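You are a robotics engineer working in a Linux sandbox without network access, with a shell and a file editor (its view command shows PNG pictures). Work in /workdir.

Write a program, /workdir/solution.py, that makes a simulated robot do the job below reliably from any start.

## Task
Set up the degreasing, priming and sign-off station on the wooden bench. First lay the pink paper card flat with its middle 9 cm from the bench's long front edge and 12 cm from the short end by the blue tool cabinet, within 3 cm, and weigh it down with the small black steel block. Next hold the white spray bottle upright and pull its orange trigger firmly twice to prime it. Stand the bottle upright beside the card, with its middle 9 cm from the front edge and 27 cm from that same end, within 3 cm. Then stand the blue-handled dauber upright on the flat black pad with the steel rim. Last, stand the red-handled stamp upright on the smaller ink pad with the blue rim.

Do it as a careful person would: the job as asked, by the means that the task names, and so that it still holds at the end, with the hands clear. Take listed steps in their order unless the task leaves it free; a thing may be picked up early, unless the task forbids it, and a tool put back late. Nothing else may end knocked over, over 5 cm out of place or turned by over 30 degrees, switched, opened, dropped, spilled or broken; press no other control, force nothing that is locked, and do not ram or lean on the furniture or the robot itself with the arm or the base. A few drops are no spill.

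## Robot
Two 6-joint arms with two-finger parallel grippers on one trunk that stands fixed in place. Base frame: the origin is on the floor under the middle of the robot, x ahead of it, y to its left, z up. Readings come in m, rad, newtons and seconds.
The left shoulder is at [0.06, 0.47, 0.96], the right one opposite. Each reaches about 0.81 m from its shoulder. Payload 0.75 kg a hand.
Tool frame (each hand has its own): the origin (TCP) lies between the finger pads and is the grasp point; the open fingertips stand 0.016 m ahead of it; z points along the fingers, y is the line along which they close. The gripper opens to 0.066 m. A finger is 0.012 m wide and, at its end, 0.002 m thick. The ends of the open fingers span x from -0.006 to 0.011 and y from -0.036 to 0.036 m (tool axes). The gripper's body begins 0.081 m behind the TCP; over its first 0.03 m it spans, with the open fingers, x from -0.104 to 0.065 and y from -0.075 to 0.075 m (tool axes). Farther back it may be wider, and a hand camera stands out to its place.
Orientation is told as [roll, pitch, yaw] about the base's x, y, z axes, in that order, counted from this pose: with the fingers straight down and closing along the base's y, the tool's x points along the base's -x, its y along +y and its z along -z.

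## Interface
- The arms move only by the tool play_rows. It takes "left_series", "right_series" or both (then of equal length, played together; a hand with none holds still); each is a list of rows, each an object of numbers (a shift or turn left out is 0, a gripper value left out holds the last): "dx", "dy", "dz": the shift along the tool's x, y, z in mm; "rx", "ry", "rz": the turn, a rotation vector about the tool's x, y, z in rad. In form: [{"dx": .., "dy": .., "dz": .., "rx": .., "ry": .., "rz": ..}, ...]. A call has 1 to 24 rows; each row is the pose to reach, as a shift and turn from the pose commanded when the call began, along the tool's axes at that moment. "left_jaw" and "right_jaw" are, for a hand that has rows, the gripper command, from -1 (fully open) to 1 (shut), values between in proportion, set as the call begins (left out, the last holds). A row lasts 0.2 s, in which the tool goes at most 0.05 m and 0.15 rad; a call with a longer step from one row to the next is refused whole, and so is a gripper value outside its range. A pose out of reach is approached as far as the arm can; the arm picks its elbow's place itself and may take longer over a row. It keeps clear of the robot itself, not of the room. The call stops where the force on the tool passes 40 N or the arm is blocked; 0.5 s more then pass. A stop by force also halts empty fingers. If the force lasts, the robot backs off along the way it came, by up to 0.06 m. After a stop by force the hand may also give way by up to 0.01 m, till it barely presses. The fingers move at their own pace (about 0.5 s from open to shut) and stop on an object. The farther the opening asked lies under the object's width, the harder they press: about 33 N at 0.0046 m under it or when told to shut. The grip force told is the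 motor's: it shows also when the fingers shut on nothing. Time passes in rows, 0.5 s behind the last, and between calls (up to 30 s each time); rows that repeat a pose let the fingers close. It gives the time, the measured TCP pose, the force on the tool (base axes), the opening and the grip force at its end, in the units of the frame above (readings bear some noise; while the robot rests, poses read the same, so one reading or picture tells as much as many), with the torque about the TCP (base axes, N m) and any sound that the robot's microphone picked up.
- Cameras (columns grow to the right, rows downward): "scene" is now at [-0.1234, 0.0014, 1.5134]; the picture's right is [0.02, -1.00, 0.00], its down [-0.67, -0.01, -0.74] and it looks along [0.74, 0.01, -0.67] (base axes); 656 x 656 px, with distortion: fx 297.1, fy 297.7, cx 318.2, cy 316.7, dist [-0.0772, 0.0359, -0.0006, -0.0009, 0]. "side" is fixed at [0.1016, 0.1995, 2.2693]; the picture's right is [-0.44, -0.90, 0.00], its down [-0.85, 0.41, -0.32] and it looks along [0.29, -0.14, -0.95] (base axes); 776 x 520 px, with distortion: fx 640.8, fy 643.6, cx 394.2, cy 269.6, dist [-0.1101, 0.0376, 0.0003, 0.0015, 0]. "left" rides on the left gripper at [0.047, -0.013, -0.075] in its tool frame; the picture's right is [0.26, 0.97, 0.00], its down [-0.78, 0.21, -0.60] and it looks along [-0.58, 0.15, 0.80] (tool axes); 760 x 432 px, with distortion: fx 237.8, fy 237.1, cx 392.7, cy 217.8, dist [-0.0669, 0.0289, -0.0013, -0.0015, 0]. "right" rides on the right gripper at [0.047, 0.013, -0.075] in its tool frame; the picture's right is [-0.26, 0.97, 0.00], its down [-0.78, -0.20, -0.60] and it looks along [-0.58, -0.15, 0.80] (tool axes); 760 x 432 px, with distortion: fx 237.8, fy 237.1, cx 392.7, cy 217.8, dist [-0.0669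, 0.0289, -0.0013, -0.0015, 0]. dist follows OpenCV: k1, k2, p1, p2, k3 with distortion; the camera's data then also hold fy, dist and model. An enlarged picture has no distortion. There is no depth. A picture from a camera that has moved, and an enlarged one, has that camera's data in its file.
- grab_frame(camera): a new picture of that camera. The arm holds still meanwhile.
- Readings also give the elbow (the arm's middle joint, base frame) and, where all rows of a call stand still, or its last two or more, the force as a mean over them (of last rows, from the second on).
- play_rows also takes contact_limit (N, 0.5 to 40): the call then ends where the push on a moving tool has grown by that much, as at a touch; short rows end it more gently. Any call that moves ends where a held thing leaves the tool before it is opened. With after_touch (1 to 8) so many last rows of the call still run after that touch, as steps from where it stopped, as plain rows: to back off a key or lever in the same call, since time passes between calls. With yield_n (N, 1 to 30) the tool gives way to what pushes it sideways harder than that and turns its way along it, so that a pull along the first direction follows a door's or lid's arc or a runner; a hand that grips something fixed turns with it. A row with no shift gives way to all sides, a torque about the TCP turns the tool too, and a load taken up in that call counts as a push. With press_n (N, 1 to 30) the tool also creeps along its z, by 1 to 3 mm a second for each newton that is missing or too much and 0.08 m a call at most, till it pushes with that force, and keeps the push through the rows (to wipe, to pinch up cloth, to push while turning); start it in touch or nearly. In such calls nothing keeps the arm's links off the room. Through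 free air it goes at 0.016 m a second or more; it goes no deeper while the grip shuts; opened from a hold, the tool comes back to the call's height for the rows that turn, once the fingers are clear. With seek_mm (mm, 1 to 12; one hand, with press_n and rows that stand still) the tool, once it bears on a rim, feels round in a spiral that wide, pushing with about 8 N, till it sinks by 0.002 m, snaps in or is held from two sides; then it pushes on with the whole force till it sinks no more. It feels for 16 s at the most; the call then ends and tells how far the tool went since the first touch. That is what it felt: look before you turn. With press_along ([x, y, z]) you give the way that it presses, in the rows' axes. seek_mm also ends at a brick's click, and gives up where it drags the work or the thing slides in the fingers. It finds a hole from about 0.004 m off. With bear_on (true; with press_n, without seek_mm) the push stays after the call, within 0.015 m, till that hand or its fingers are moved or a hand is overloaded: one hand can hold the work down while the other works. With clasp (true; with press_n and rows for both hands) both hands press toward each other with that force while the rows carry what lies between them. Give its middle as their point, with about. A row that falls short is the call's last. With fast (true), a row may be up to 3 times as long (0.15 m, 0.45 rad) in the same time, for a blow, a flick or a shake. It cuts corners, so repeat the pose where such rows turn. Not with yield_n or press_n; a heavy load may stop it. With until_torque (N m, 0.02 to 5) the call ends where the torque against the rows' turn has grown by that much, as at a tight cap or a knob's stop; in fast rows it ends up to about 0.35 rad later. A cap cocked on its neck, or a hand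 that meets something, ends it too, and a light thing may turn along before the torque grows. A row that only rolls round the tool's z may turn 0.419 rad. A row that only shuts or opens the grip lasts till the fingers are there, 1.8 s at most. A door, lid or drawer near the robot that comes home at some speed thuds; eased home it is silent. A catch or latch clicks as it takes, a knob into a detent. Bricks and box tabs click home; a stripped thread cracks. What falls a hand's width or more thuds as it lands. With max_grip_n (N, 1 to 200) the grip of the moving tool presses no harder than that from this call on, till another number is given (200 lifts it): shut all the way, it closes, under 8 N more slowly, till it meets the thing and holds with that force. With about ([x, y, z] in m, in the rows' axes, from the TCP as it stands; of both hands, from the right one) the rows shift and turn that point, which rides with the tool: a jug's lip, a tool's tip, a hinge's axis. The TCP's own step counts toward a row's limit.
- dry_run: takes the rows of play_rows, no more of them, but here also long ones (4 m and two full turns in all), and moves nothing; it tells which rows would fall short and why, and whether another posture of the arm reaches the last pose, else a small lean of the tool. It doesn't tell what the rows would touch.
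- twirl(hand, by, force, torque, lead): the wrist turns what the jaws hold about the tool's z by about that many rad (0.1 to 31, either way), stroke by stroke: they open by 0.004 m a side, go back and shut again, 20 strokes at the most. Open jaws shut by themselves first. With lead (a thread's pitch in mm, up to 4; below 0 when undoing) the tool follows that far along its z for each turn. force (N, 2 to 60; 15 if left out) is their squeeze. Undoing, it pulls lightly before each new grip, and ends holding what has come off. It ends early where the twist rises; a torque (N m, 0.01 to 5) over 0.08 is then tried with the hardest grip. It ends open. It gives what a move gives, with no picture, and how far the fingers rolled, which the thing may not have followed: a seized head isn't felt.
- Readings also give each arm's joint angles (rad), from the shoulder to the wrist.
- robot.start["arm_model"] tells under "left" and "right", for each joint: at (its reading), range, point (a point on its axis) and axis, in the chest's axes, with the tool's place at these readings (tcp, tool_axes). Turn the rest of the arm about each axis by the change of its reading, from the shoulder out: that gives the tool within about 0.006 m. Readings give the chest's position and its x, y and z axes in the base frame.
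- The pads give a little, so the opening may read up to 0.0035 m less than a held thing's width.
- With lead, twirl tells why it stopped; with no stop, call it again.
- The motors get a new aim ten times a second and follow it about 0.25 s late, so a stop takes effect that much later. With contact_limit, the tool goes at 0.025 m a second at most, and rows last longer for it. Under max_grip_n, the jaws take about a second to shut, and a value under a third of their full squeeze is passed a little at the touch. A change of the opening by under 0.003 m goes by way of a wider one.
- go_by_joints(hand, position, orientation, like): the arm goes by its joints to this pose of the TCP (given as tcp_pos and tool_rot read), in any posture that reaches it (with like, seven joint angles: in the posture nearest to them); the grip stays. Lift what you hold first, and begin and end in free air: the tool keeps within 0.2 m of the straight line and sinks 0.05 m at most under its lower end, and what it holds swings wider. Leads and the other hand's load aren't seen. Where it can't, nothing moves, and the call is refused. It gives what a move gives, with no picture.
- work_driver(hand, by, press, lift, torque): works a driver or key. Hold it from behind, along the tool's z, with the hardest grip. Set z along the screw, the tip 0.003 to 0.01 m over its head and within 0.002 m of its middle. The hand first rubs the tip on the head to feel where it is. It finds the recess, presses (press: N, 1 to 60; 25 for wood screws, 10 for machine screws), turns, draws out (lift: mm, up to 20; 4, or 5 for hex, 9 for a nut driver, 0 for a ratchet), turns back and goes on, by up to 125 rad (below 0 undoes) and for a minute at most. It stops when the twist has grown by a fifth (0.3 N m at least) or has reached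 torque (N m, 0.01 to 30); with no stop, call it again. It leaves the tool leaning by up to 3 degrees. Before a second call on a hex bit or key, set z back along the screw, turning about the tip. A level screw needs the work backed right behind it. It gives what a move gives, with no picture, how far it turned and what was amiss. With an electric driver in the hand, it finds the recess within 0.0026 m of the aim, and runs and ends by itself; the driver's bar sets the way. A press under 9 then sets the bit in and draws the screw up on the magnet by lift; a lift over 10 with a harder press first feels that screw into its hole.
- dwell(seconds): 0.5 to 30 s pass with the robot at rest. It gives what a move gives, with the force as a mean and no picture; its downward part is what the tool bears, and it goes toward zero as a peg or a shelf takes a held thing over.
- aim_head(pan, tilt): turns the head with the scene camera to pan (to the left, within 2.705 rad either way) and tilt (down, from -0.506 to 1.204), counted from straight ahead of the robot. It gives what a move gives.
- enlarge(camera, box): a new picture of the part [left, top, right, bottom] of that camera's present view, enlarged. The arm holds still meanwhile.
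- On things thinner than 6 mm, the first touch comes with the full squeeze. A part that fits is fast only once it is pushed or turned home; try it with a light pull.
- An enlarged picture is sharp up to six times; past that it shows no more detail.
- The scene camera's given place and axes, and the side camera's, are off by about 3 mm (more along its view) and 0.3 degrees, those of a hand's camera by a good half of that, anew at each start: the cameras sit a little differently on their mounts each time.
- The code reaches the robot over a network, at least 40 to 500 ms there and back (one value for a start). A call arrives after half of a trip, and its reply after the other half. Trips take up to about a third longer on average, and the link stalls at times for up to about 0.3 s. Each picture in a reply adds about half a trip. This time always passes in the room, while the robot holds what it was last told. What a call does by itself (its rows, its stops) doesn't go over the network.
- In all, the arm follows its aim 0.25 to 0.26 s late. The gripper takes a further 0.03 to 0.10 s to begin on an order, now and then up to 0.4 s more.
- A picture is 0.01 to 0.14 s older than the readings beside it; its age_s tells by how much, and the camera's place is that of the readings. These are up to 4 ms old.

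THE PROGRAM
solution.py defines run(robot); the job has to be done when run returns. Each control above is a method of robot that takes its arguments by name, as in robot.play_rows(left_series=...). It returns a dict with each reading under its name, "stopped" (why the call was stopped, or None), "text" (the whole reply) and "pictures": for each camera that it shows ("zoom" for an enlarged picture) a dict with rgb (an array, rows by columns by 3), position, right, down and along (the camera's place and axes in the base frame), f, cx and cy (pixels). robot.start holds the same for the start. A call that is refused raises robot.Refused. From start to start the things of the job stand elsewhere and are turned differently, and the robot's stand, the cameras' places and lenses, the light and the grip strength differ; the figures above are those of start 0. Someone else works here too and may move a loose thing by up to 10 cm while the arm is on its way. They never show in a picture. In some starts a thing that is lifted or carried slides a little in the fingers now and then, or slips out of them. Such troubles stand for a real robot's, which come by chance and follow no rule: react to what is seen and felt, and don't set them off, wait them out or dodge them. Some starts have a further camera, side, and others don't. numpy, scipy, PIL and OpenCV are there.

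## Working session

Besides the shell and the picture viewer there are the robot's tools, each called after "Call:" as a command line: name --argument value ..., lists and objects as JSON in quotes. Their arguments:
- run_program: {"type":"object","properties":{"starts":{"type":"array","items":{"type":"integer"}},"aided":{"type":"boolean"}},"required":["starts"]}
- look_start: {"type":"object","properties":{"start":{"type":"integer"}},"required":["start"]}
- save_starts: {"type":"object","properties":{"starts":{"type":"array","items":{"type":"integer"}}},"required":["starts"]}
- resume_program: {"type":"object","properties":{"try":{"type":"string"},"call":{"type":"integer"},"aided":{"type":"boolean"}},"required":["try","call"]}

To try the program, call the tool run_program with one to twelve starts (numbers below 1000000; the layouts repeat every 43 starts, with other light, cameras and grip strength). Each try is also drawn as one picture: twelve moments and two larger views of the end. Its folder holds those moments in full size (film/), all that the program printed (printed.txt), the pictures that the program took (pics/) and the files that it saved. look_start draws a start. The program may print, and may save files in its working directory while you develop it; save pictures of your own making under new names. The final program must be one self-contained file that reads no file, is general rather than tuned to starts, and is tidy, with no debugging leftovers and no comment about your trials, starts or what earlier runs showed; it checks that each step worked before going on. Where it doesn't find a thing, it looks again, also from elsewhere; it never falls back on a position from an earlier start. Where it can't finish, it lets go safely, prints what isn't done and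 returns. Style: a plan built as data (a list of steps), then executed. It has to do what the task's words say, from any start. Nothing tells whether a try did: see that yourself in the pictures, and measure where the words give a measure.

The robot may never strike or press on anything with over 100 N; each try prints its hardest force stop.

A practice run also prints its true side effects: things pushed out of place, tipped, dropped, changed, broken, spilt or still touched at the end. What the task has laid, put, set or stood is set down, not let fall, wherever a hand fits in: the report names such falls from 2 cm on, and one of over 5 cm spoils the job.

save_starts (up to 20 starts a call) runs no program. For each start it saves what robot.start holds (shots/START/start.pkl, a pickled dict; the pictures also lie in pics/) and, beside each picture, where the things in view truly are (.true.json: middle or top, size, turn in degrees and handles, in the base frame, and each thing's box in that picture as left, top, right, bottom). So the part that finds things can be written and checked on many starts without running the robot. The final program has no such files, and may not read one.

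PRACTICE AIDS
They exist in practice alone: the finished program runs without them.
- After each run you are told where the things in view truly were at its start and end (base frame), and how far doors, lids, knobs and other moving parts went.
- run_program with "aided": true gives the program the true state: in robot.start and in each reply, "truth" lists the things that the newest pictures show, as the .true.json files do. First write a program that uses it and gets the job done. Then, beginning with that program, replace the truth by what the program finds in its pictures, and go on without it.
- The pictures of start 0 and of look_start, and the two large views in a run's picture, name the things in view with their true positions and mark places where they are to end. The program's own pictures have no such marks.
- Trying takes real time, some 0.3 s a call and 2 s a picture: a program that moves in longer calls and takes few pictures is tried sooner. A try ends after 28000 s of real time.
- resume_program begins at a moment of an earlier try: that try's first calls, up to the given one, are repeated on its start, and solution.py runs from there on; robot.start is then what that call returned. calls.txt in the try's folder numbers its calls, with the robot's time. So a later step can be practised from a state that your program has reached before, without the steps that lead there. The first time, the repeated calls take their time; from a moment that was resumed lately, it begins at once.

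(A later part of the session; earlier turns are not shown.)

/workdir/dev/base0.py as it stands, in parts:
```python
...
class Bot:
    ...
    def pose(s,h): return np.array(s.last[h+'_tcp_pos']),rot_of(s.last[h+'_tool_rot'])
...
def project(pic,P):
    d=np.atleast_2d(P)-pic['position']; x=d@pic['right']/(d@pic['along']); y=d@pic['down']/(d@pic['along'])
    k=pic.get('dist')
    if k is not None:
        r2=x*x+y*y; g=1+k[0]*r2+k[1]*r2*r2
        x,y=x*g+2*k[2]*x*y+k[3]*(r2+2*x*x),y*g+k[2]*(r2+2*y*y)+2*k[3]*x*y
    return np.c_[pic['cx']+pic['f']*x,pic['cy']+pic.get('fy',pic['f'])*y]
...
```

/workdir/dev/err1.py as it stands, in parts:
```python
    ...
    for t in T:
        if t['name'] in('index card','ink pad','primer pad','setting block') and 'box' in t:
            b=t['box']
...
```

```bash
cd /workdir; cat > dev/reg1.py <<'E'
import sys; sys.path.insert(0,'dev')
from base0 import *
st,log=pickle.load(open('runs/006_start1/log.pkl','rb'))
T={t['name']:t for t in st['truth']}; o=np.array(T['fitting bench top']['top'])-[.35,1.2,0]
Z=[r['pictures']['zoom'] for n,k,r,c in log if n=='enlarge']
Hs=[(k['camera'],r['pictures'][k['camera']]) for n,k,r,c in log if n=='grab_frame' and k['camera']!='scene']
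def ortho(pic,res=.001):
    u,v=np.meshgrid(np.arange(0.5,-0.02,-res),np.arange(.36,-.02,-res))
    P=o+np.stack([v,u,0*u],-1).reshape(-1,3)
    q=project(pic,P).reshape(*u.shape,2).astype(np.float32)
    return cv2.remap(pic['rgb'][:,:,::-1],q[...,0],q[...,1],cv2.INTER_LINEAR)
def bp(im):
    g=np.log(im[...,1].astype(np.float32)+5); d=cv2.GaussianBlur(g,(0,0),1.2)-cv2.GaussianBlur(g,(0,0),6)
    return cv2.cvtColor(np.clip(128+d*2000,0,255).astype(np.uint8),cv2.COLOR_GRAY2BGR)
ims=[ortho(p) for p in (Z[1],Hs[1][1],Hs[6][1])]
cv2.imwrite('m.png',np.vstack([np.hstack(ims),np.hstack([bp(i) for i in ims]),np.hstack([cv2.resize(Hs[i][1]['rgb'][:,:,::-1],(520,296)) for i in (1,6,15)])]))
E
python3 dev/reg1.py
```

```text
(no output)
```

View /workdir/m.png

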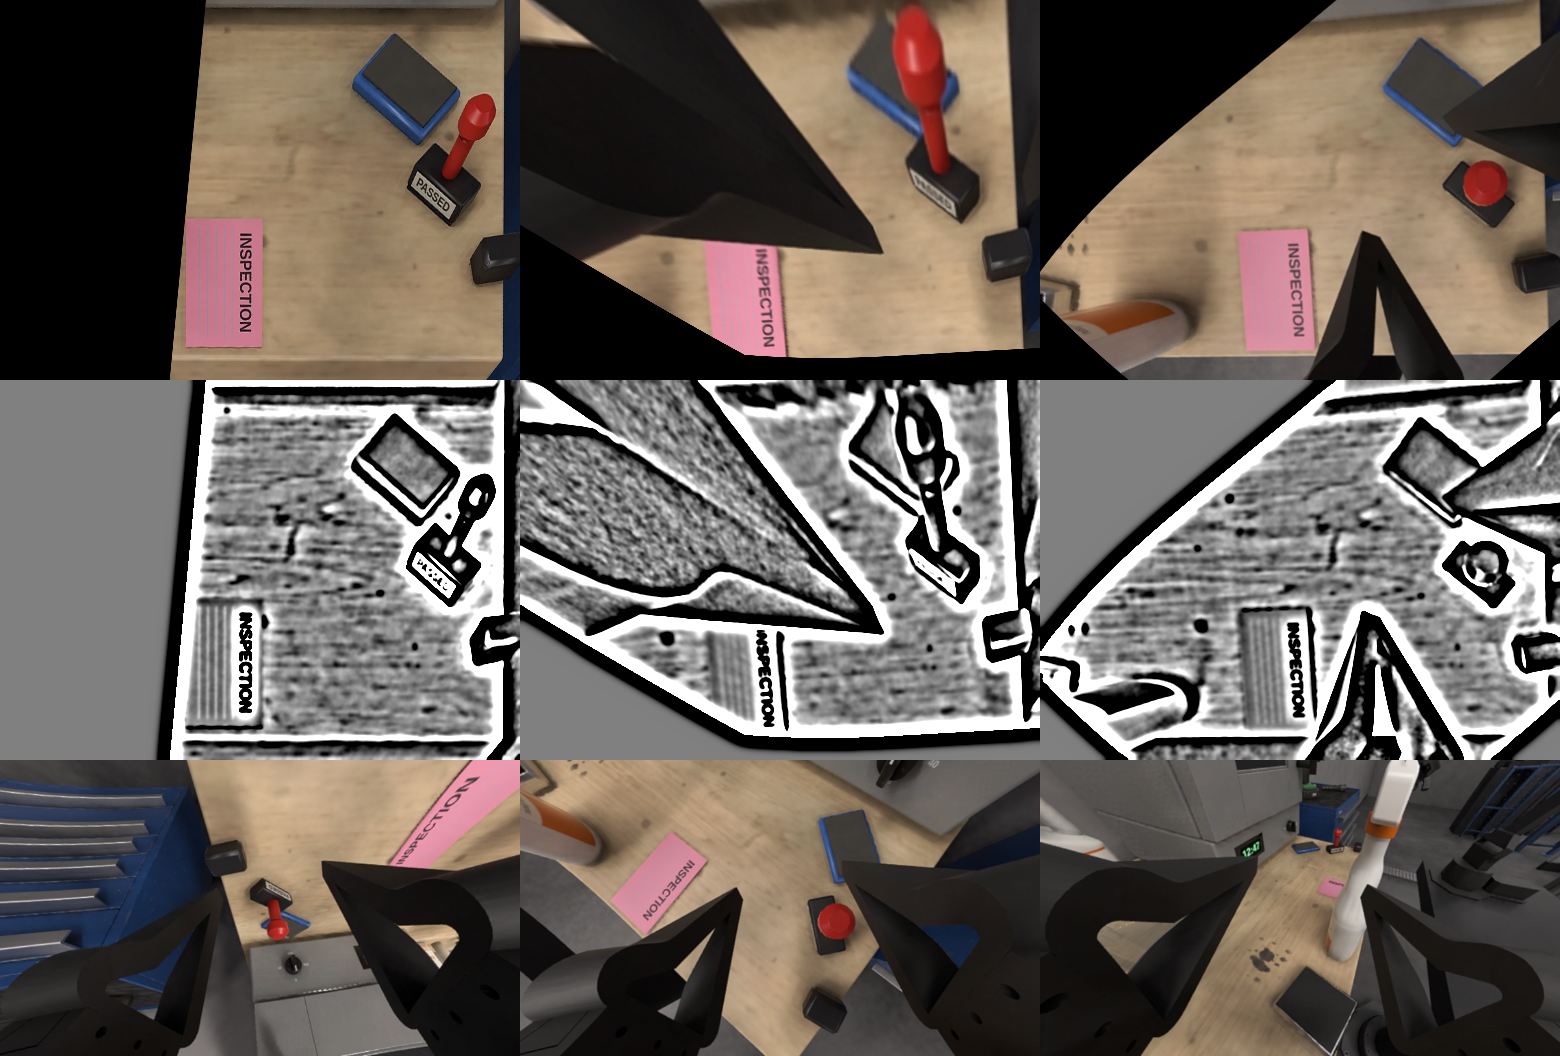

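```bash
cd /workdir; cat > dev/p0_head.py <<'E'
"""Sets up the degreasing, priming and sign-off station.

The head camera finds the bench and the things on it and maps the wood grain. Pictures from the hands are
matched against that map, which tells where a hand truly is. Every move is checked against a model of the
room before it is played, and every step of PLAN is checked before the next one begins.
Units are metres, radians and newtons; places are in the base frame unless they are said to be on the bench.
"""
import copy
import itertools
from dataclasses import dataclass, field

import cv2
import numpy as np
from scipy.spatial.transform import Rotation

UP = np.array([0.0, 0.0, 1.0])
FINGERS_DOWN = np.diag([-1.0, 1.0, -1.0])
BENCH_HEIGHT = 0.9
BENCH_THICKNESS = 0.04
E
cat > dev/p1_geom.py <<'E'


# ---------------------------------------------------------------- geometry

class Trouble(Exception):
    """Something did not work as it should."""


def turn(vector):
    return Rotation.from_rotvec(vector).as_matrix()


def turn_vector(matrix):
    return Rotation.from_matrix(matrix).as_rotvec()


def length(vector):
    return np.linalg.norm(vector, axis=-1)


def unit(vector):
    return vector / np.linalg.norm(vector, axis=-1, keepdims=True)


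def ramp(value, low, high):
    return np.clip((value - low) / (high - low), 0.0, 1.0)


@dataclass
class Pose:
    p: np.ndarray
    R: np.ndarray = field(default_factory=lambda: np.eye(3))

    def __mul__(self, other):
        return Pose(self.p + self.R @ other.p, self.R @ other.R)

    def inverse(self):
        return Pose(-self.R.T @ self.p, self.R.T)

    def apply(self, points):
        return np.asarray(points) @ self.R.T + self.p

    def shifted(self, shift):
        return Pose(self.p + shift, self.R)

    def nudged(self, twist):
        """Shifted by twist[:3] and turned about its own origin by twist[3:]."""
        return Pose(self.p + twist[:3], turn(twist[3:]) @ self.R)

    def twist_to(self, other):
        return np.r_[other.p - self.p, turn_vector(other.R @ self.R.T)]

    @property
    def yaw(self):
        return np.arctan2(self.R[1, 0] - self.R[0, 1], self.R[0, 0] + self.R[1, 1])

    @property
    def lean(self):
        return np.arccos(np.clip(self.R[2, 2], -1, 1))


def upright(place, yaw):
    return Pose(np.array(place, float), turn(UP * yaw))


def corners(xs, ys, zs):
    return np.array(list(itertools.product(xs, ys, zs)), float)


def slab(size_x, size_y, bottom, top, rounding=0.0):
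    """Corner points of a box about the z axis, with its upright edges rounded off."""
    x, y = size_x / 2, size_y / 2
    return np.vstack([corners((-x, x), (rounding - y, y - rounding), (bottom, top)),
                      corners((rounding - x, x - rounding), (-y, y), (bottom, top))])


def rings(*levels):
    """Points of a round body, from (height, radius) or (height, radius along x, radius along y)."""
    angle = np.arange(16) * np.pi / 8
    return np.vstack([np.c_[level[1] * np.cos(angle), level[-1] * np.sin(angle), np.full(16, level[0])]
                      for level in levels])
E
cat > dev/p2_view.py <<'E'


# ---------------------------------------------------------------- pictures

WOOD_TINT = np.array([0.72, 0.62, 0.48], np.float32)


class View:
    """A picture with its camera. `hidden` marks the pixels that the robot's own fingers cover."""

    def __init__(self, picture):
        self.rgb = picture["rgb"]
        u, _, vt = np.linalg.svd(np.column_stack([picture["right"], picture["down"], picture["along"]]))
        self.pose = Pose(np.array(picture["position"], float), u @ vt)
        self.focal = np.array([picture["f"], picture.get("fy", picture["f"])])
        self.centre = np.array([picture["cx"], picture["cy"]])
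        self.dist = np.array(picture.get("dist", np.zeros(5)), float)
        self.hidden = np.zeros(self.rgb.shape[:2], np.uint8)
        self.wood = None

    def placed(self, pose):
        view = copy.copy(self)
        view.pose = pose
        return view

    def project(self, points):
        local = (np.asarray(points) - self.pose.p) @ self.pose.R
        x, y = np.moveaxis(local[..., :2] / np.maximum(local[..., 2:], 1e-3), -1, 0)
        k1, k2, p1, p2 = self.dist[:4]
        r2 = np.minimum(x * x + y * y, 9.0)
        gain = 1 + k1 * r2 + k2 * r2 * r2
        bent = np.stack([x * gain + 2 * p1 * x * y + p2 * (r2 + 2 * x * x),
                         y * gain + 2 * p2 * x * y + p1 * (r2 + 2 * y * y)], -1)
        return np.clip(bent * self.focal + self.centre, -2e4, 2e4)

    def on_level(self, pixels, height):
        """The points at this height that are seen at these pixels."""
        matrix = np.array([[self.focal[0], 0, self.centre[0]], [0, self.focal[1], self.centre[1]], [0, 0, 1]])
        flat = cv2.undistortPoints(np.array(pixels, float).reshape(-1, 1, 2), matrix, self.dist)[:, 0]
        rays = np.c_[flat, np.ones(len(flat))] @ self.pose.R.T
        return self.pose.p + rays * (height - self.pose.p[2]) / np.minimum(rays[:, 2:], -1e-3)

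    def sample(self, points):
        """Colours at a grid of points, and which of the points are in view."""
        pixels = self.project(points).astype(np.float32)
        colours = cv2.remap(self.rgb, pixels, None, cv2.INTER_LINEAR)
        hidden = cv2.remap(self.hidden, pixels, None, cv2.INTER_NEAREST, borderValue=1)
        return colours.astype(np.float32), hidden == 0

    def balanced(self, points):
        """As sample, with the colour cast taken out: the bench's wood becomes WOOD_TINT."""
        if self.wood is None:
            rgb = self.rgb[::4, ::4].reshape(-1, 3).astype(np.float32) + 1
            r, g, b = rgb.T
            woody = rgb[(r > 1.03 * g) & (r < 1.45 * g) & (g > 1.06 * b) & (g < 1.8 * b) & (g > 70)]
            if len(woody) < 30:
                woody = WOOD_TINT[None] * 240
            self.wood = np.median(woody[woody[:, 1] >= np.percentile(woody[:, 1], 40)], axis=0)
        colours, seen = self.sample(points)
        return (colours + 4) / (self.wood + 4) * WOOD_TINT, seen

    def cover(self, hulls, margin):
        for hull in hulls:
            outline = cv2.convexHull(self.project(hull).astype(np.int32))
            cv2.fillConvexPoly(self.hidden, outline, 1)
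            cv2.polylines(self.hidden, [outline], True, 1, 2 * margin + 1)


def cue(name, colours):
    """How much each balanced colour looks like the named one, from 0 to 1."""
    r, g, b = np.moveaxis(colours, -1, 0)
    if name == "wood":
        return (ramp(np.abs(np.log(r / g) - 0.15), 0.2, 0.1) * ramp(np.abs(np.log(g / b) - 0.28), 0.22, 0.13)
                * ramp(g, 0.2, 0.34))
    if name == "pink":
        return ramp(r / g, 1.25, 1.45) * ramp(b / g, 0.95, 1.12) * ramp(b / r, 0.42, 0.55) * ramp(r, 0.2, 0.3)
    if name == "red":
        return ramp(r / g, 1.6, 2.4) * ramp(g / b, 1.7, 1.35) * ramp(b / r, 0.6, 0.45) * ramp(r, 0.12, 0.2)
    if name == "orange":
        return ramp(r / g, 1.35, 1.7) * ramp(g / b, 1.4, 1.9) * ramp(r, 0.12, 0.2)
    if name == "blue":
        return ramp(b / r, 1.25, 1.9) * ramp(b / g, 1.1, 1.35) * ramp(b, 0.12, 0.22)
    if name == "white":
        return ramp(r / b, 1.38, 1.22) * ramp(r / b, 0.7, 0.8) * ramp(g, 0.28, 0.42)
    if name == "dark":
        return ramp(colours.max(-1), 0.48, 0.3) * ramp(b / r, 1.9, 1.4) * ramp(r / g, 1.9, 1.4)
    return np.maximum(cue("dark", colours), 0.75 * cue("white", colours))


def level_grid(frame, xs, ys):
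    x, y = np.meshgrid(xs, ys, indexing="ij")
    return frame.apply(np.stack([x, y, np.zeros_like(x)], -1))


def fit_line(along, across):
    """Slope and offset of the line that most of the points lie on."""
    slopes = np.linspace(-0.2, 0.2, 81)
    offsets = np.median(across - slopes[:, None] * along, axis=1)
    misses = np.abs(across - slopes[:, None] * along - offsets[:, None])
    close = misses[np.argmax((misses < 0.003).sum(1))] < 0.003
    if close.mean() < 0.4:
        raise Trouble("the bench's edges are not clear in the picture")
    return np.polyfit(along[close], across[close], 1)


def find_bench(view):
    """The bench's frame: at the right front corner of its top, x away from the robot, y along the front edge."""
    xs, ys = np.arange(0.15, 1.0, 0.002), np.arange(-0.8, 0.7, 0.002)
    colours, seen = view.balanced(level_grid(Pose(UP * BENCH_HEIGHT), xs, ys))
    wood = cv2.morphologyEx(((cue("wood", colours) > 0.4) & seen).astype(np.uint8), cv2.MORPH_OPEN, np.ones((3, 3)))
    count, labels = cv2.connectedComponents(wood)
    areas = np.bincount(labels[xs > 0.4].ravel(), minlength=count)[1:]
    if count < 2 or areas.max() < 10000:
        raise Trouble("the bench is not in view")
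    top = labels == 1 + np.argmax(areas)
    columns = np.flatnonzero(top.any(0))[25:375]
    rim = np.c_[xs[top.argmax(0)[columns]] - 0.001, ys[columns], np.full(len(columns), BENCH_HEIGHT)]
    lower_rim = view.on_level(view.project(rim), BENCH_HEIGHT - BENCH_THICKNESS)
    slope, front = fit_line(lower_rim[:, 1], lower_rim[:, 0])
    rows = np.flatnonzero(top.any(1) & (xs > front + 0.02) & (xs < front + 0.3))
    end_slope, end = fit_line(xs[rows], ys[top.argmax(1)[rows]] - 0.001)
    corner = np.linalg.solve([[1, -slope], [-end_slope, 1]], [front, end])
    return upright([*corner, BENCH_HEIGHT], -np.arctan(slope))


class GrainMap:
    """The bench's wood grain seen from above; a hand's picture is matched against it."""
    CELL = 0.0015
    PATCH = 28
    BORDER = 44

    def __init__(self, bench):
        self.bench = bench
        self.xs = np.arange(-self.BORDER, 220 + self.BORDER) * self.CELL
        self.ys = np.arange(-self.BORDER, 680 + self.BORDER) * self.CELL
        self.points = level_grid(bench, self.xs, self.ys)
        self.inside = np.outer((self.xs > 0.008) & (self.xs < 0.32), (self.ys > 0.008) & (self.ys < 1.02))
        self.grain = np.zeros(self.inside.shape, np.float32)
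        self.known = np.zeros(self.inside.shape, np.float32)

    def grain_in(self, view, inside=True):
        colours, seen = view.balanced(self.points)
        offset = self.points - view.pose.p
        sharp = (offset ** 2).sum(-1) / np.abs(offset[..., 2]) / view.focal[0] < 0.004
        wood = ((cue("wood", colours) > 0.5) & seen & sharp & inside).astype(np.uint8)
        wood = cv2.erode(cv2.morphologyEx(wood, cv2.MORPH_CLOSE, np.ones((3, 3))), np.ones((5, 5))).astype(np.float32)
        shade = np.log(colours.sum(-1)) * wood
        fine, coarse = (cv2.GaussianBlur(shade, (0, 0), s) / (cv2.GaussianBlur(wood, (0, 0), s) + 1e-6)
                        for s in (0.9, 3.5))
        return (np.tanh((fine - coarse) / 0.03) * wood).astype(np.float32), wood

    def add(self, view):
        grain, known = self.grain_in(view, self.inside)
        fresh = known > self.known
        self.grain[fresh], self.known[fresh] = grain[fresh], 1.0

    def likeness(self, view, reach):
        """Middles of the picture's patches, and how well each fits the map at each shift up to `reach` cells."""
        grain, known = self.grain_in(view)
        size, middles, fits = self.PATCH, [], []
        for i, j in itertools.product(*(range(reach, n - size - reach, size * 2 // 3) for n in known.shape)):
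            patch = np.s_[i:i + size, j:j + size]
            window = np.s_[i - reach:i + size + reach, j - reach:j + size + reach]
            if known[patch].mean() < 0.45 or self.known[window].mean() < 0.15:
                continue
            both, mine, theirs = (cv2.matchTemplate(a, b, cv2.TM_CCORR) for a, b in (
                (self.grain[window], grain[patch]), (self.known[window], grain[patch] ** 2),
                (self.grain[window] ** 2, known[patch])))
            fits.append(both / np.sqrt((np.abs(mine) + 6) * (np.abs(theirs) + 6)))
            middles.append(np.average(self.points[patch].reshape(-1, 3), axis=0, weights=known[patch].ravel()))
        return np.array(middles), np.array(fits)

    def shift_rates(self, points, eye, pivot):
        """By how many cells the points move on the map for each part of a twist of the hand about `pivot`."""
        rays = points - eye
        moves = np.concatenate([np.broadcast_to(np.eye(3), (len(points), 3, 3)),
                                np.cross(np.eye(3), (points - pivot)[:, None])], axis=1)
        moves = moves - rays[:, None] * moves[..., 2:] / rays[:, None, 2:]
        return (moves @ self.bench.R)[..., :2].transpose(0, 2, 1) / self.CELL

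    def match(self, view, tool, spread):
        """The tool's true pose, given a picture from it at about the pose `tool`; None if nothing fits."""
        mount, first = tool.inverse() * view.pose, tool
        firmness = np.diag(1 / spread ** 2)
        random = np.random.default_rng(0)
        for reach in (24, 7, 3):
            eye = tool * mount
            middles, fits = self.likeness(view.placed(eye), reach)
            if len(middles) < 6:
                return None
            rates, side = self.shift_rates(middles, eye.p, tool.p), 2 * reach + 1
            peaks = np.array(np.unravel_index(fits.reshape(len(fits), -1).argmax(1), (side, side))).T
            index = np.arange(len(fits))
            heights = fits[index, peaks[:, 0], peaks[:, 1]]
            shifts = peaks - float(reach)
            for axis, step in enumerate(np.eye(2, dtype=int)):
                before, after = (fits[(index, *np.clip(peaks + s * step, 0, side - 1).T)] for s in (-1, 1))
                shifts[:, axis] += 0.5 * (after - before) / (2 * heights - before - after + 1e-6)
            normal, pull = np.einsum("nij,nik->njk", rates, rates), np.einsum("nij,ni->nj", rates, shifts)
            back = firmness @ tool.twist_to(first)
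            odds = np.maximum(heights, 0.01) ** 4
            draws = random.choice(len(fits), (800, 3), p=odds / odds.sum())
            twists = np.linalg.solve(normal[draws].sum(1) + firmness, (pull[draws].sum(1) + back)[..., None])[..., 0]
            cells = np.rint(np.einsum("nij,hj->hni", rates, twists)).astype(int) + reach
            votes = fits[(index, *np.moveaxis(np.clip(cells, 0, side - 1), -1, 0))] * (np.abs(cells - reach) <= reach).all(-1)
            twist = twists[np.argmax((np.maximum(votes, 0) ** 2).sum(1))]
            for slack in (3.0, 1.5, 1.0):
                miss = length(rates @ twist - shifts)
                weights = 4 * ramp(heights, 0.25, 0.7) / (1 + (miss / slack) ** 2) ** 2
                twist = np.linalg.solve(np.tensordot(weights, normal, 1) + firmness, weights @ pull + back)
            tool = tool.nudged(twist)
        agreeing = ((miss < 1.0) & (heights > 0.45)).sum()
        self.quality = agreeing, len(miss), np.sqrt(np.diag(np.linalg.inv(np.tensordot(weights, normal, 1) + firmness)))
        return tool if agreeing >= max(6, 0.3 * len(miss)) else None
E
cat > dev/lib.py <<'E'
import glob,pickle,json,sys,time
for _f in sorted(glob.glob('/workdir/dev/p[0-9]_*.py')): exec(compile(open(_f).read(),_f,'exec'))
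np.set_printoptions(suppress=True,linewidth=200)
def read_pose(r,h): return Pose(np.array(r[h+'_tcp_pos']),Rotation.from_euler('xyz',r[h+'_tool_rot']).as_matrix()@FINGERS_DOWN)
E
cat > dev/reg2.py <<'E'
exec(open('/workdir/dev/lib.py').read())
out=[]
for s in (1,2,3):
    st,log=pickle.load(open(f'runs/006_start{s}/log.pkl','rb'))
    T={t['name']:t for t in st['truth']}; o=np.array(T['fitting bench top']['top'])-[.35,1.2,0]
    Z=[View(r['pictures']['zoom']) for n,k,r,c in log if n=='enlarge']
    bench=find_bench(Z[0]); print('bench',((bench.p-o)*1000).round(1),np.degrees(bench.yaw).round(2),Z[0].wood)
    G=GrainMap(bench)
    for z in Z[1:]: G.add(z)
    for n,k,r,c in log:
        if n=='play_rows': last=r
        if n=='grab_frame' and k['camera']!='scene':
            h=k['camera']; v=View(r['pictures'][h]); tool=read_pose(last,h)
            t=time.time(); m=G.match(v,tool,np.r_[[.012]*3,[.06]*3])
            q=np.delete(last[h+'_joint angles'],2)
            if m is None: print(h,q.round(2),'fail',G.quality[:2]); continue
            w=tool.twist_to(m)
            print(h[0],q.round(2),(w[:3]*1000).round(1),np.degrees(w[3:]).round(1),'tool',np.degrees(tool.R.T@w[3:]).round(1),G.quality[:2],(G.quality[2][:3]*1000).round(1).max(),v.wood,round(time.time()-t,2))
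            out.append((s,h,q,tool.p,tool.R,w))
pickle.dump(out,open('dev/regs.pkl','wb'))
E
python3 dev/reg2.py
```

```text
bench [ 6.1 -2.4  0. ] -0.15 [162. 138. 108.]
r [ 0.35 -0.29  1.91  0.01  1.17 -0.01] [ 1.  -5.3 -0.4] [ 1.7  1.3 -3.3] tool [-0.8  0.6  3.8] (np.int64(77), 88) 0.4 None 0.77
r [ 0.31 -0.12  1.91  0.01  1.01 -0.01] [ 1.8 -5.5 -0.4] [ 1.7  1.3 -3.5] tool [-0.7  0.6  4. ] (np.int64(64), 73) 0.4 None 0.61
r [ 0.31 -0.11  2.09  0.44  0.46 -0.58] [ 3.5 -6.4 -1.4] [ 2.5  1.8 -2.8] tool [-0.3  0.1  4.2] (np.int64(63), 71) 0.3 None 0.63
r [ 0.37 -0.11  1.99  0.18  0.78  0.71] [ 2.1 -5.  -0. ] [ 2.   1.7 -3.2] tool [-0.1  0.8  4.1] (np.int64(70), 77) 0.3 None 0.67
r [ 0.35 -0.37  1.93  0.02  1.08  2.78] [ 2.1 -4.8  0.5] [ 2.4  1.  -3. ] tool [0.8 0.3 3.9] (np.int64(55), 63) 1.0 None 0.52
r [ 0.38 -0.05  1.88  0.02  0.7   2.87] [ 4.4 -5.8  0.4] [ 2.5  1.4 -3.1] tool [ 0.6 -0.2  4.2] (np.int64(86), 91) 0.3 None 0.77
r [0.22 0.09 1.83 0.63 0.6  1.99] [ 5.1 -5.4  1.7] [ 2.8  1.8 -2.6] tool [0.5 0.6 4.2] (np.int64(102), 109) 0.2 None 0.83
r [0.21 0.1  1.84 0.66 0.57 1.95] [ 5.4 -5.9  1.9] [ 2.9  1.9 -2.5] tool [0.5 0.5 4.2] (np.int64(90), 95) 0.3 None 0.81
r [ 0.3  -0.35  2.    0.02  0.72 -2.8 ] [ 4.2 -6.4  1.1] [ 2.7  1.3 -2.7] tool [ 0.1 -0.5  4.1] (np.int64(113), 122) 0.4 None 0.99
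r [ 0.5   0.06  1.96 -1.07  0.47 -1.54] [ 5.7 -9.8 -0. ] [ 2.8  0.3 -3.2] tool [-1.1 -0.   4.2] (np.int64(70), 77) 0.3 None 0.76
r [ 0.31 -0.35  2.    0.02  0.71 -0.02] [ 1.6 -6.1 -0.8] [ 2.7  1.6 -2.8] tool [-0.2  0.6  4.1] (np.int64(63), 74) 0.6 None 0.71
l [ 0.38 -0.09  1.8  -0.01  1.08  0.  ] [ 6.7 -1.9 -3.2] [-0.7  0.9 -1.9] tool [1.6 0.6 1.4] (np.int64(93), 116) 0.3 None 0.92
l [ 0.39 -0.23  1.82 -0.    0.96  2.79] [ 4.   2.7 -5.4] [-0.2  0.7 -1.8] tool [-1.5 -0.   1.2] (np.int64(115), 133) 0.5 None 0.97
l [ 0.35 -0.15  2.09 -0.01  0.41  2.8 ] [ 6.4  5.1 -5.3] [ 0.3  0.7 -0.7] tool [-0.7 -0.5  0.6] (np.int64(108), 128) 0.3 None 0.95
l [ 0.28 -0.14  2.01  1.35  0.78  1.16] [10.5  2.8  1. ] [-0.9 -1.4 -0.5] tool [0.3 1.4 0.9] (np.int64(115), 131) 0.4 None 1.05
l [ 0.38 -0.02  1.98  1.69  0.8   1.02] [11.8  3.8  1.1] [-1.  -1.6  0.1] tool [0.5 1.4 1. ] (np.int64(83), 95) 0.6 None 0.86
left [ 0.39 -0.01  1.97  1.7   0.81 -1.95] fail (np.int64(83), 95)
bench [ 2.7 -2.3  0. ] -0.16 [159. 135. 112.]
r [ 0.69 -0.04  1.64  0.01  1.18 -0.01] [ 2.9 -5.1 -1.1] [-0.9 -1.3  0. ] tool [ 1.4 -0.4 -0.5] (np.int64(75), 85) 0.5 None 0.73
r [ 0.63  0.11  1.64  0.01  1.05 -0.  ] [ 2.8 -4.9 -1.4] [-1.  -1.2  0.2] tool [ 1.3 -0.4 -0.7] (np.int64(71), 79) 0.3 None 0.68
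r [ 0.61  0.11  1.79  0.38  0.5  -0.51] [ 1.  -2.  -1.9] [-0.9 -0.9  0.4] tool [ 0.6  0.1 -1.2] (np.int64(88), 99) 0.2 None 0.81
r [0.66 0.12 1.68 0.17 0.83 0.74] [ 1.1 -2.4 -1.8] [-1.1 -1.1  0.2] tool [ 0.8 -1.  -0.9] (np.int64(91), 103) 0.3 None 0.87
r [ 0.69 -0.12  1.68  0.01  1.07  2.78] [ 0.6 -2.9 -0.6] [-0.7 -1.4 -0.2] tool [-1.5  0.1 -0.5] (np.int64(21), 26) 1.9 None 0.49
r [0.65 0.19 1.57 0.01 0.77 2.88] [ 2.1 -0.8  0.2] [-1.  -0.9  0.1] tool [-1.  -0.1 -0.8] (np.int64(96), 106) 0.3 None 0.98
r [0.49 0.3  1.53 0.53 0.66 2.11] [ 0.7 -0.6 -1.6] [-1.2 -0.6  0.2] tool [-0.5 -0.8 -0.9] (np.int64(103), 115) 0.3 None 0.92
r [0.49 0.3  1.54 0.57 0.64 2.06] [ 0.8 -0.1 -1.4] [-1.2 -0.5  0.2] tool [-0.4 -0.8 -0.9] (np.int64(91), 105) 0.3 None 0.8
r [ 0.62 -0.12  1.79  0.02  0.7  -2.8 ] [ 1.8 -1.3  1.2] [-1.  -0.9  0.1] tool [-0.7  0.5 -1. ] (np.int64(125), 143) 0.3 None 1.15
r [ 0.73  0.26  1.68 -0.92  0.5  -1.71] [2.  2.  2.3] [-0.7 -1.   0.7] tool [ 0.3  0.7 -1.1] (np.int64(93), 102) 0.2 None 0.86
r [ 0.63 -0.12  1.78  0.01  0.7  -0.02] [ 1.3 -2.5  0.1] [-1.  -1.1  0. ] tool [ 1.  -0.3 -1. ] (np.int64(86), 96) 0.4 None 0.88
l [-0.01 -0.18  1.9   0.02  1.07 -0.01] [-2.9  2.9  4.6] [-0.2  0.3  0.8] tool [-0.1  0.3 -0.8] (np.int64(86), 104) 0.3 None 0.9
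l [-0.01 -0.33  1.91  0.02  0.97  2.77] [2.  3.9 8.6] [-0.4  0.3  0.8] tool [ 0.  -0.3 -0.9] (np.int64(145), 178) 0.3 None 1.28
l [-0.   -0.23  2.18  0.02  0.4   2.78] [1.9 3.8 7.3] [-0.6  0.2  0.5] tool [-0.2 -0.2 -0.8] (np.int64(125), 154) 0.3 None 1.11
l [-0.13 -0.31  2.19  1.36  0.87  1.14] [-0.6  3.5  8.2] [-0.8  0.9 -0.4] tool [-0.8  0.2 -0.9] (np.int64(113), 133) 0.3 None 1.16
l [-0.   -0.26  2.22  1.67  0.9   1.02] [-0.3  4.7  7.6] [-0.8  0.9 -0.8] tool [-0.9  0.3 -1. ] (np.int64(68), 91) 0.6 None 0.72
left [ 0.01 -0.25  2.23  1.69  0.9  -1.96] fail (np.int64(68), 91)
bench [ 9.1 -1.7  0. ] -0.12 [163. 131. 105.]
r [ 0.48 -0.23  1.84  0.01  1.18 -0.  ] [ 5.1 -2.9 -1.3] [ 1.7 -0.1 -0.3] tool [-1.3 -0.9  0.8] (np.int64(60), 75) 0.5 None 0.68
r [ 0.44 -0.06  1.84  0.    1.01  0.  ] [ 5.3 -2.8  0.3] [ 1.8 -0.3 -0.3] tool [-1.3 -1.   0.8] (np.int64(52), 63) 0.4 None 0.68
r [ 0.43 -0.06  2.01  0.42  0.47 -0.56] [ 8.6 -6.9  0.5] [ 1.2 -0.6 -1.3] tool [ 0.6 -1.2  1.3] (np.int64(64), 69) 0.3 None 0.65
r [ 0.48 -0.06  1.9   0.17  0.8   0.73] [ 8.1 -3.3 -1.4] [ 1.6 -0.8 -0.8] tool [-1.5 -0.7  1. ] (np.int64(68), 76) 0.3 None 0.71
r [ 0.48 -0.31  1.87  0.01  1.07  2.78] [ 5.6 -4.4 -1.9] [ 2.  -0.6  0.2] tool [0.8 1.8 0.6] (np.int64(43), 59) 1.3 None 0.61
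r [0.48 0.02 1.8  0.01 0.71 2.87] [ 7.4 -6.   1. ] [ 1.3 -0.2 -0.6] tool [0.3 0.9 1.1] (np.int64(69), 92) 0.4 None 0.79
r [0.31 0.15 1.75 0.6  0.62 2.02] [ 9.7 -8.8  2.6] [ 1.  -0.6 -1.5] tool [-1.1  0.9  1.2] (np.int64(85), 104) 0.3 None 0.86
r [0.31 0.16 1.76 0.63 0.58 1.99] [10.9 -9.2  2.7] [ 1.1 -0.6 -1.6] tool [-1.2  1.   1.4] (np.int64(73), 91) 0.3 None 0.83
r [ 0.43 -0.29  1.94  0.01  0.71 -2.79] [ 6.4 -5.2 -0.1] [ 1.6 -0.3 -0.6] tool [0.8 0.7 1.4] (np.int64(97), 109) 0.5 None 0.89
r [ 0.59  0.11  1.89 -1.04  0.47 -1.57] [ 5.5 -8.5 -2.4] [ 1.1  1.  -0.6] tool [ 0.  -0.9  1.3] (np.int64(72), 82) 0.3 None 0.72
r [ 0.43 -0.29  1.95  0.01  0.7  -0.02] [ 6.  -3.2 -0.8] [ 1.4 -0.8 -0.4] tool [-0.4 -1.3  0.9] (np.int64(67), 71) 0.5 None 0.7
l [ 0.24 -0.14  1.86  0.02  1.07 -0.02] [5.7 0.4 3.6] [-3.2 -0.6  0.2] tool [ 2.8 -1.4 -1.2] (np.int64(112), 139) 0.2 None 0.95
l [ 0.24 -0.28  1.88  0.03  0.96  2.76] [ 5.8 -2.8  5. ] [-2.8 -0.5 -0.3] tool [-1.8  1.9 -1.2] (np.int64(158), 184) 0.4 None 1.24
l [ 0.23 -0.19  2.14  0.05  0.4   2.75] [8.4 3.2 5.5] [-2.3 -0.4  1.2] tool [-0.3  1.1 -2.4] (np.int64(150), 183) 0.2 None 1.21
l [ 0.14 -0.19  2.09  1.37  0.82  1.14] [11.1  7.  11.1] [-2.2 -1.3  2.3] tool [ 2.9  1.7 -0.9] (np.int64(126), 153) 0.4 None 1.02
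l [ 0.26 -0.11  2.08  1.71  0.85  0.99] [14.3 11.4 12.4] [-1.9 -0.7  2.7] tool [ 3.   1.5 -0.6] (np.int64(107), 122) 0.4 None 0.94
left [ 0.27 -0.1   2.08  1.71  0.85 -1.96] fail (np.int64(107), 122)
```

```bash
cd /workdir; cat > dev/p3_things.py <<'E'


# ---------------------------------------------------------------- things

@dataclass
class Thing:
    """A loose thing, described in its own frame, whose origin is the middle of its foot.

    parts: (colour, convex hull), painted in this order.  boxes: (x range, y range, z range) that bound it.
    mark: (colour, height, width) of the patch by which it is first spotted.
    """
    name: str
    parts: list
    boxes: list
    mark: tuple
    symmetry: float = np.pi
    pose: Pose = None
    first_pose: Pose = None

    def __post_init__(self):
        self.points = np.vstack([hull for _, hull in self.parts])
        self.height = self.points[:, 2].max()
        self.radius = length(self.points[:, :2]).max()

    def blocks(self, pose=None):
        return [Block.spanning(pose or self.pose, *box) for box in self.boxes]


@dataclass
class Block:
    """A box that the arms must keep out of."""
    pose: Pose
    half: np.ndarray

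    @staticmethod
    def spanning(frame, *ranges):
        return Block(frame * Pose(np.mean(ranges, axis=1)), np.ptp(ranges, axis=1) / 2)

    def distance(self, points):
        beyond = np.abs((points - self.pose.p) @ self.pose.R) - self.half
        return length(np.maximum(beyond, 0)) + np.minimum(beyond.max(-1), 0)


def centred(size_x, size_y, bottom, top):
    return (-size_x / 2, size_x / 2), (-size_y / 2, size_y / 2), (bottom, top)


def profile(outline, width):
    """A flat part of the bottle, from its outline in x and z."""
    return np.array([(x, y, z) for x, z in outline for y in (-width / 2, width / 2)])


def make_things():
    things = [
        Thing("card", [("pink", slab(0.127, 0.076, 0, 0.001))], [centred(0.127, 0.076, 0, 0.002)],
              ("pink", 0.001, 0.06)),
        Thing("bottle",
              [("white", rings((0, 0.047, 0.024), (0.01, 0.053, 0.029), (0.105, 0.053, 0.029), (0.13, 0.043, 0.026),
                               (0.186, 0.014))),
               ("white", rings((0.186, 0.0135), (0.213, 0.0135))),
               ("orange", profile([(0.030, 0.248), (0.040, 0.248), (0.047, 0.225), (0.040, 0.225)], 0.012)),
               ("orange", profile([(0.040, 0.225), (0.047, 0.225), (0.044, 0.201), (0.038, 0.201)], 0.012)),
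               ("orange", rings((0.211, 0.0165), (0.229, 0.0165))),
               ("orange", rings((0.229, 0.011), (0.24, 0.011))),
               ("orange", profile([(0.044, 0.251), (0.058, 0.251), (0.058, 0.267), (0.044, 0.267)], 0.016)),
               ("white", profile([(-0.042, 0.23), (-0.035, 0.262), (-0.027, 0.269), (0.044, 0.27), (0.044, 0.248)],
                                 0.026))],
              [centred(0.106, 0.058, 0, 0.13), centred(0.076, 0.048, 0.13, 0.16), centred(0.05, 0.036, 0.16, 0.185),
               centred(0.03, 0.03, 0.185, 0.23), ((0.034, 0.047), (-0.007, 0.007), (0.2, 0.25)),
               ((-0.042, 0.058), (-0.014, 0.014), (0.232, 0.27))],
              ("orange", 0.22, 0.024), symmetry=2 * np.pi),
        Thing("stamp",
              [("drab", slab(0.062, 0.03, 0, 0.022, 0.003)), ("red", rings((0.022, 0.0075), (0.058, 0.0075))),
               ("red", rings((0.055, 0.008), (0.061, 0.013), (0.071, 0.013), (0.077, 0.007)))],
              [centred(0.062, 0.03, 0, 0.023), centred(0.015, 0.015, 0.023, 0.056), centred(0.024, 0.024, 0.056, 0.078)],
              ("red", 0.066, 0.02)),
        Thing("dauber",
              [("drab", slab(0.042, 0.032, 0, 0.02, 0.003)),
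               ("blue", rings((0.02, 0.011), (0.081, 0.011), (0.085, 0.007)))],
              [centred(0.042, 0.032, 0, 0.021), centred(0.021, 0.021, 0.021, 0.085)], ("blue", 0.07, 0.018)),
        Thing("ink pad",
              [("blue", slab(0.09, 0.06, 0, 0.012, 0.003)), ("dark", slab(0.08, 0.05, 0.012, 0.014))],
              [centred(0.09, 0.06, 0, 0.014)], ("blue", 0.01, 0.09)),
        Thing("primer pad",
              [("drab", slab(0.1, 0.08, 0, 0.016, 0.003)), ("dark", slab(0.092, 0.072, 0.016, 0.019))],
              [centred(0.1, 0.08, 0, 0.019)], ("dark", 0.018, 0.07)),
        Thing("block",
              [("dark", np.vstack([slab(0.04, 0.03, 0.003, 0.022, 0.003), slab(0.034, 0.024, 0, 0.025)]))],
              [centred(0.04, 0.03, 0, 0.025)], ("dark", 0.014, 0.028)),
    ]
    return {thing.name: thing for thing in things}


class Silhouette:
    """Compares the picture around one place with how a thing would look there."""
    SIZE = 150

    def __init__(self, view, thing, pose, bench, others=(), slack=0.02):
        self.thing, self.eye = thing, view.pose.p
        middle = pose.apply(UP * thing.height / 2)
        along = unit(middle - self.eye)
        right = unit(np.cross(view.pose.R[:, 1], along))
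        self.axes = np.column_stack([right, np.cross(along, right), along])
        reach = length(thing.points - UP * thing.height / 2).max() + slack
        spread = reach / np.sqrt(max(length(middle - self.eye) ** 2 - reach ** 2, reach ** 2))
        self.focal = self.SIZE / 2 / spread
        steps = (np.arange(self.SIZE) - self.SIZE / 2) / self.focal
        rays = np.stack([*np.meshgrid(steps, steps), np.ones((self.SIZE, self.SIZE))], -1) @ self.axes.T
        colours, seen = view.balanced(self.eye + rays)
        labels = np.zeros(seen.shape, np.uint8)
        for other in others:
            self.paint(labels, other, other.pose)
        self.seen = seen & (labels == 0)
        behind = bench.inverse().apply(self.eye + rays * (bench.p[2] - self.eye[2]) / np.minimum(rays[..., 2:], -1e-3))
        on_bench = (behind[..., 0] > 0.002) & (behind[..., 1] > 0.002) & (behind[..., 0] < 0.325)
        self.cues = {colour: cue(colour, colours) for colour in {colour for colour, _ in thing.parts}}
        self.gains = np.zeros((len(thing.parts) + 1, *seen.shape), np.float32)
        for gain, (colour, _) in zip(self.gains[1:], thing.parts):
            gain[:] = (2 * self.cues[colour] - 1) * self.seen
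            if colour in ("dark", "drab", "white"):
                gain[~on_bench] = np.minimum(gain[~on_bench], 0.2)
                gain *= 0.5
        self.on_bench = on_bench
        self.colours = colours
        self.index = np.arange(seen.size)

    def paint(self, labels, thing, pose):
        for number, (_, hull) in enumerate(thing.parts, 1):
            local = (pose.apply(hull) - self.eye) @ self.axes
            if local[:, 2].min() > 0.005:
                pixels = np.clip(local[:, :2] / local[:, 2:] * self.focal + self.SIZE / 2, -3e3, 3e3)
                cv2.fillConvexPoly(labels, cv2.convexHull((pixels * 16).astype(np.int32)), number, shift=4)
        return labels

    def labels(self, pose):
        return self.paint(np.zeros(self.seen.shape, np.uint8), self.thing, pose)

    def score(self, pose):
        return self.gains.ravel()[self.labels(pose).ravel() * np.int64(self.index.size) + self.index].sum()

    def climb(self, pose, twists, scales):
        """Tries the twists, in ever smaller steps, for as long as they make the thing fit better."""
        best = self.score(pose)
        moves = [sign * twist for twist in twists for sign in (1, -1)]
        for scale in scales:
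            for _ in range(12):
                before = best
                for move in moves:
                    trial = pose.nudged(move * scale)
                    score = self.score(trial)
                    if score > best:
                        best, pose = score, trial
                if best == before:
                    break
        return best, pose

    def agreement(self, pose):
        """How well the thing at this pose explains the picture (1 at best), and what part of it is in view."""
        labels = self.labels(pose)
        body = labels > 0
        if (body & self.seen).sum() < 30:
            return 0.0, 0.0
        shares = [cues[part].mean() for colour, cues in self.cues.items()
                  for part in [np.array([False] + [c == colour for c, _ in self.thing.parts])[labels] & self.seen]
                  if part.sum() > 0.04 * body.sum()]
        halo = (cv2.dilate(labels, np.ones((17, 17))) > 0) & (cv2.dilate(labels, np.ones((7, 7))) == 0)
        halo &= self.seen & self.on_bench
        spill = self.cues[self.thing.mark[0]][halo].mean() if halo.sum() > 20 else 0.0
        return min(shares, default=0.0) - spill, (body & self.seen).sum() / body.sum()


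@dataclass
class Sighting:
    pose: Pose
    fit: float
    in_view: float


SLIDES = np.array([[1, 0, 0, 0, 0, 0], [0, 1, 0, 0, 0, 0], [0.7, 0.7, 0, 0, 0, 0], [0.7, -0.7, 0, 0, 0, 0],
                   [0, 0, 0, 0, 0, 30]]) * 0.001


def fit_thing(view, thing, guess, bench, others, any_turn=False):
    """Where near the guess the thing best fits the picture."""
    silhouette = Silhouette(view, thing, guess, bench, others)
    turns = np.arange(0, thing.symmetry, np.pi / 4) if any_turn else [0.0]
    starts = [silhouette.climb(guess.nudged(np.r_[0, 0, 0, UP * angle]), SLIDES, (8, 3)) for angle in turns]
    pose = max(starts, key=lambda start: start[0])[1]
    silhouette = Silhouette(view, thing, pose, bench, others, slack=0.012)
    pose = silhouette.climb(pose, SLIDES, (3, 1.2, 0.5))[1]
    return Sighting(pose, *silhouette.agreement(pose))


def spot(view, thing, bench, others, level, near=None):
    """Places on the bench where the picture shows a patch like the thing's mark, the likeliest first."""
    colour, height, width = thing.mark
    cell = 0.003
    xs, ys = np.arange(-0.03, 0.33, cell), np.arange(-0.01, 0.98, cell)
    points = level_grid(bench.shifted(UP * (level + height)), xs, ys)
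    view = copy.copy(view)
    view.hidden = view.hidden.copy()
    view.cover([other.pose.apply(hull) for other in others for _, hull in other.parts
                if ((other.pose.apply(hull) - view.pose.p) @ view.pose.R[:, 2]).min() > 0.01], 2)
    colours, seen = view.balanced(points)
    like = cue(colour, colours) * seen
    size = int(width / cell) | 1
    strength = cv2.blur(like, (size, size)) - 0.7 * cv2.blur(like, (2 * size + 1, 2 * size + 1))
    strength[(xs < 0.0) | (xs > 0.32)] = strength[:, ys < 0.005] = 0
    if near is not None:
        strength[length(points[..., :2] - near[:2]) > 0.15] = 0
    places = []
    while len(places) < 4 and strength.max() > 0.04:
        place = points[np.unravel_index(strength.argmax(), strength.shape)]
        places.append(place - UP * height)
        strength[length(points - place) < max(width, 0.03)] = 0
    return places
E
cat > dev/ov2.py <<'E'
exec(open('/workdir/dev/lib.py').read())
NM={'index card':'card','setting block':'block','spray bottle':'bottle','primer dauber':'dauber','rubber stamp':'stamp','ink pad':'ink pad','primer pad':'primer pad'}
def overlay(v,th,pose,bench,size=300):
    Silhouette.SIZE=size; s=Silhouette(v,th,pose,bench,slack=0.008); Silhouette.SIZE=150
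    im=np.clip(s.colours[...,::-1]*300,0,255).astype(np.uint8).copy(); L=s.labels(pose)
    e=(L!=np.roll(L,1,0))|(L!=np.roll(L,1,1)); im[e]=(0,255,0); im[~s.seen]//=2
    return im
if __name__=='__main__':
  rows=[]
  for s in (1,2,3):
    st,log=pickle.load(open(f'runs/006_start{s}/log.pkl','rb'))
    T={t['name']:t for t in st['truth']}; o=np.array(T['fitting bench top']['top'])-[.35,1.2,0]
    Z=[View(r['pictures']['zoom']) for n,k,r,c in log if n=='enlarge']
    for n,k,r,c in log[:3]: T.update({t['name']:t for t in r['truth']})
    T={NM[k]:v for k,v in T.items() if k in NM}
    bench=find_bench(Z[0]); things=make_things(); done=[]; row=[]
    for n,th in things.items():
        t=time.time()
        c=[fit_thing(Z[0],th,upright(p,0),bench,done,True) for p in spot(Z[0],th,bench,done,0)]
        b=max(c,key=lambda c:c.fit*c.in_view**.5)
        z=min(Z[1:],key=lambda z:length(z.project(b.pose.apply(UP*th.height/2))-328))
        b2=fit_thing(z,th,b.pose,bench,done); th.pose=b2.pose; done.append(th)
        print(n,[round(float(x.fit),2) for x in c],round(b2.fit,2),round(b2.in_view,2),((b.pose.p-T[n]['centre'])[:2]*1000).round(1),((b2.pose.p-T[n]['centre'])[:2]*1000).round(1),round((np.degrees(b2.pose.yaw)-T[n]['yaw']+90)%180-90,1),round(time.time()-t,2))
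        if n!='card': row.append(overlay(z,th,b2.pose,bench))
    rows.append(np.hstack(row))
  cv2.imwrite('m.png',np.vstack(rows))
E
python3 dev/ov2.py
```

```text
card [0.9, 0.9] 0.88 1.0 [ 4.5 -3.6] [ 4.5 -3.6] 0.0 0.22
bottle [0.86, 0.86, 0.86, 0.86] 0.85 1.0 [3.3 0.9] [2.1 1.4] 0.0 1.52
stamp [0.81, 0.81] 0.85 1.0 [ 3.1 -4.4] [ 3.1 -4.9] -3.2 0.27
dauber [0.74, 0.0, 0.0, 0.74] 0.76 1.0 [8.4 2. ] [8.4 1.3] 11.5 0.43
ink pad [0.24, 0.66, 0.0, 0.0] 0.68 1.0 [ 5.5 -4.6] [ 3.3 -5.5] -0.3 0.44
primer pad [0.57, 0.42, 0.79, -0.01] 0.81 0.53 [ 428.7 -607.7] [ 427.9 -606.8] 70.7 0.49
block [0.44, 0.93, 0.11, 0.06] 0.93 1.0 [ 2.4 -4.8] [ 1.6 -4.6] 4.8 0.35
card [0.33, 0.33] 0.91 1.0 [ 5.1 -3.1] [ 2.2 -3.4] -0.1 0.19
bottle [0.79, 0.79, 0.78, 0.79] 0.91 0.92 [3.7 4.9] [3.  4.9] 7.6 1.39
stamp [0.83, 0.83, 0.83] 0.92 1.0 [ 5.9 -5.7] [ 4.2 -5.2] -2.6 0.51
dauber [0.68, 0.69, -0.1, -0.08] 0.79 1.0 [7.7 7.1] [6.1 5. ] -75.8 0.57
ink pad [0.4] 0.6 1.0 [ 4.7 -0.7] [ 3.5 -2.4] 0.3 0.14
primer pad [0.69, 0.45, 0.89, 0.21] 0.9 0.97 [ 200.8 -608.3] [ 278.  -609.1] 77.6 0.51
block [0.88, 0.24, 0.26, 0.35] 0.92 1.0 [ 2.  -4.5] [ 0.2 -4.5] -1.5 0.36
card [0.39, 0.39] 0.93 1.0 [ 9.2 -5.5] [ 7.2 -4.3] -0.9 0.21
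bottle [0.86, 0.85, 0.86, 0.84] 0.86 1.0 [5.6 0.9] [4.4 0.4] 2.1 1.66
stamp [0.79, 0.79] 0.86 1.0 [ 5.2 -3.4] [ 6.  -4.2] -1.8 0.3
dauber [0.53, -0.27, 0.53, -0.18] 0.68 1.0 [14.9  3.9] [14.1  1.9] -73.2 0.56
ink pad [0.06, 0.98, 0.47, 0.0] 0.7 1.0 [ 9.3 -5.2] [ 8.6 -5.2] -0.9 0.48
primer pad [0.58, 0.82, 0.29, 0.28] 0.86 0.77 [ 433.3 -637.2] [ 420.7 -624.1] 61.5 0.5
block [0.91, 0.23, 0.19, 0.26] 0.92 1.0 [ 4.9 -4.1] [ 4.2 -4.1] -2.4 0.34
```

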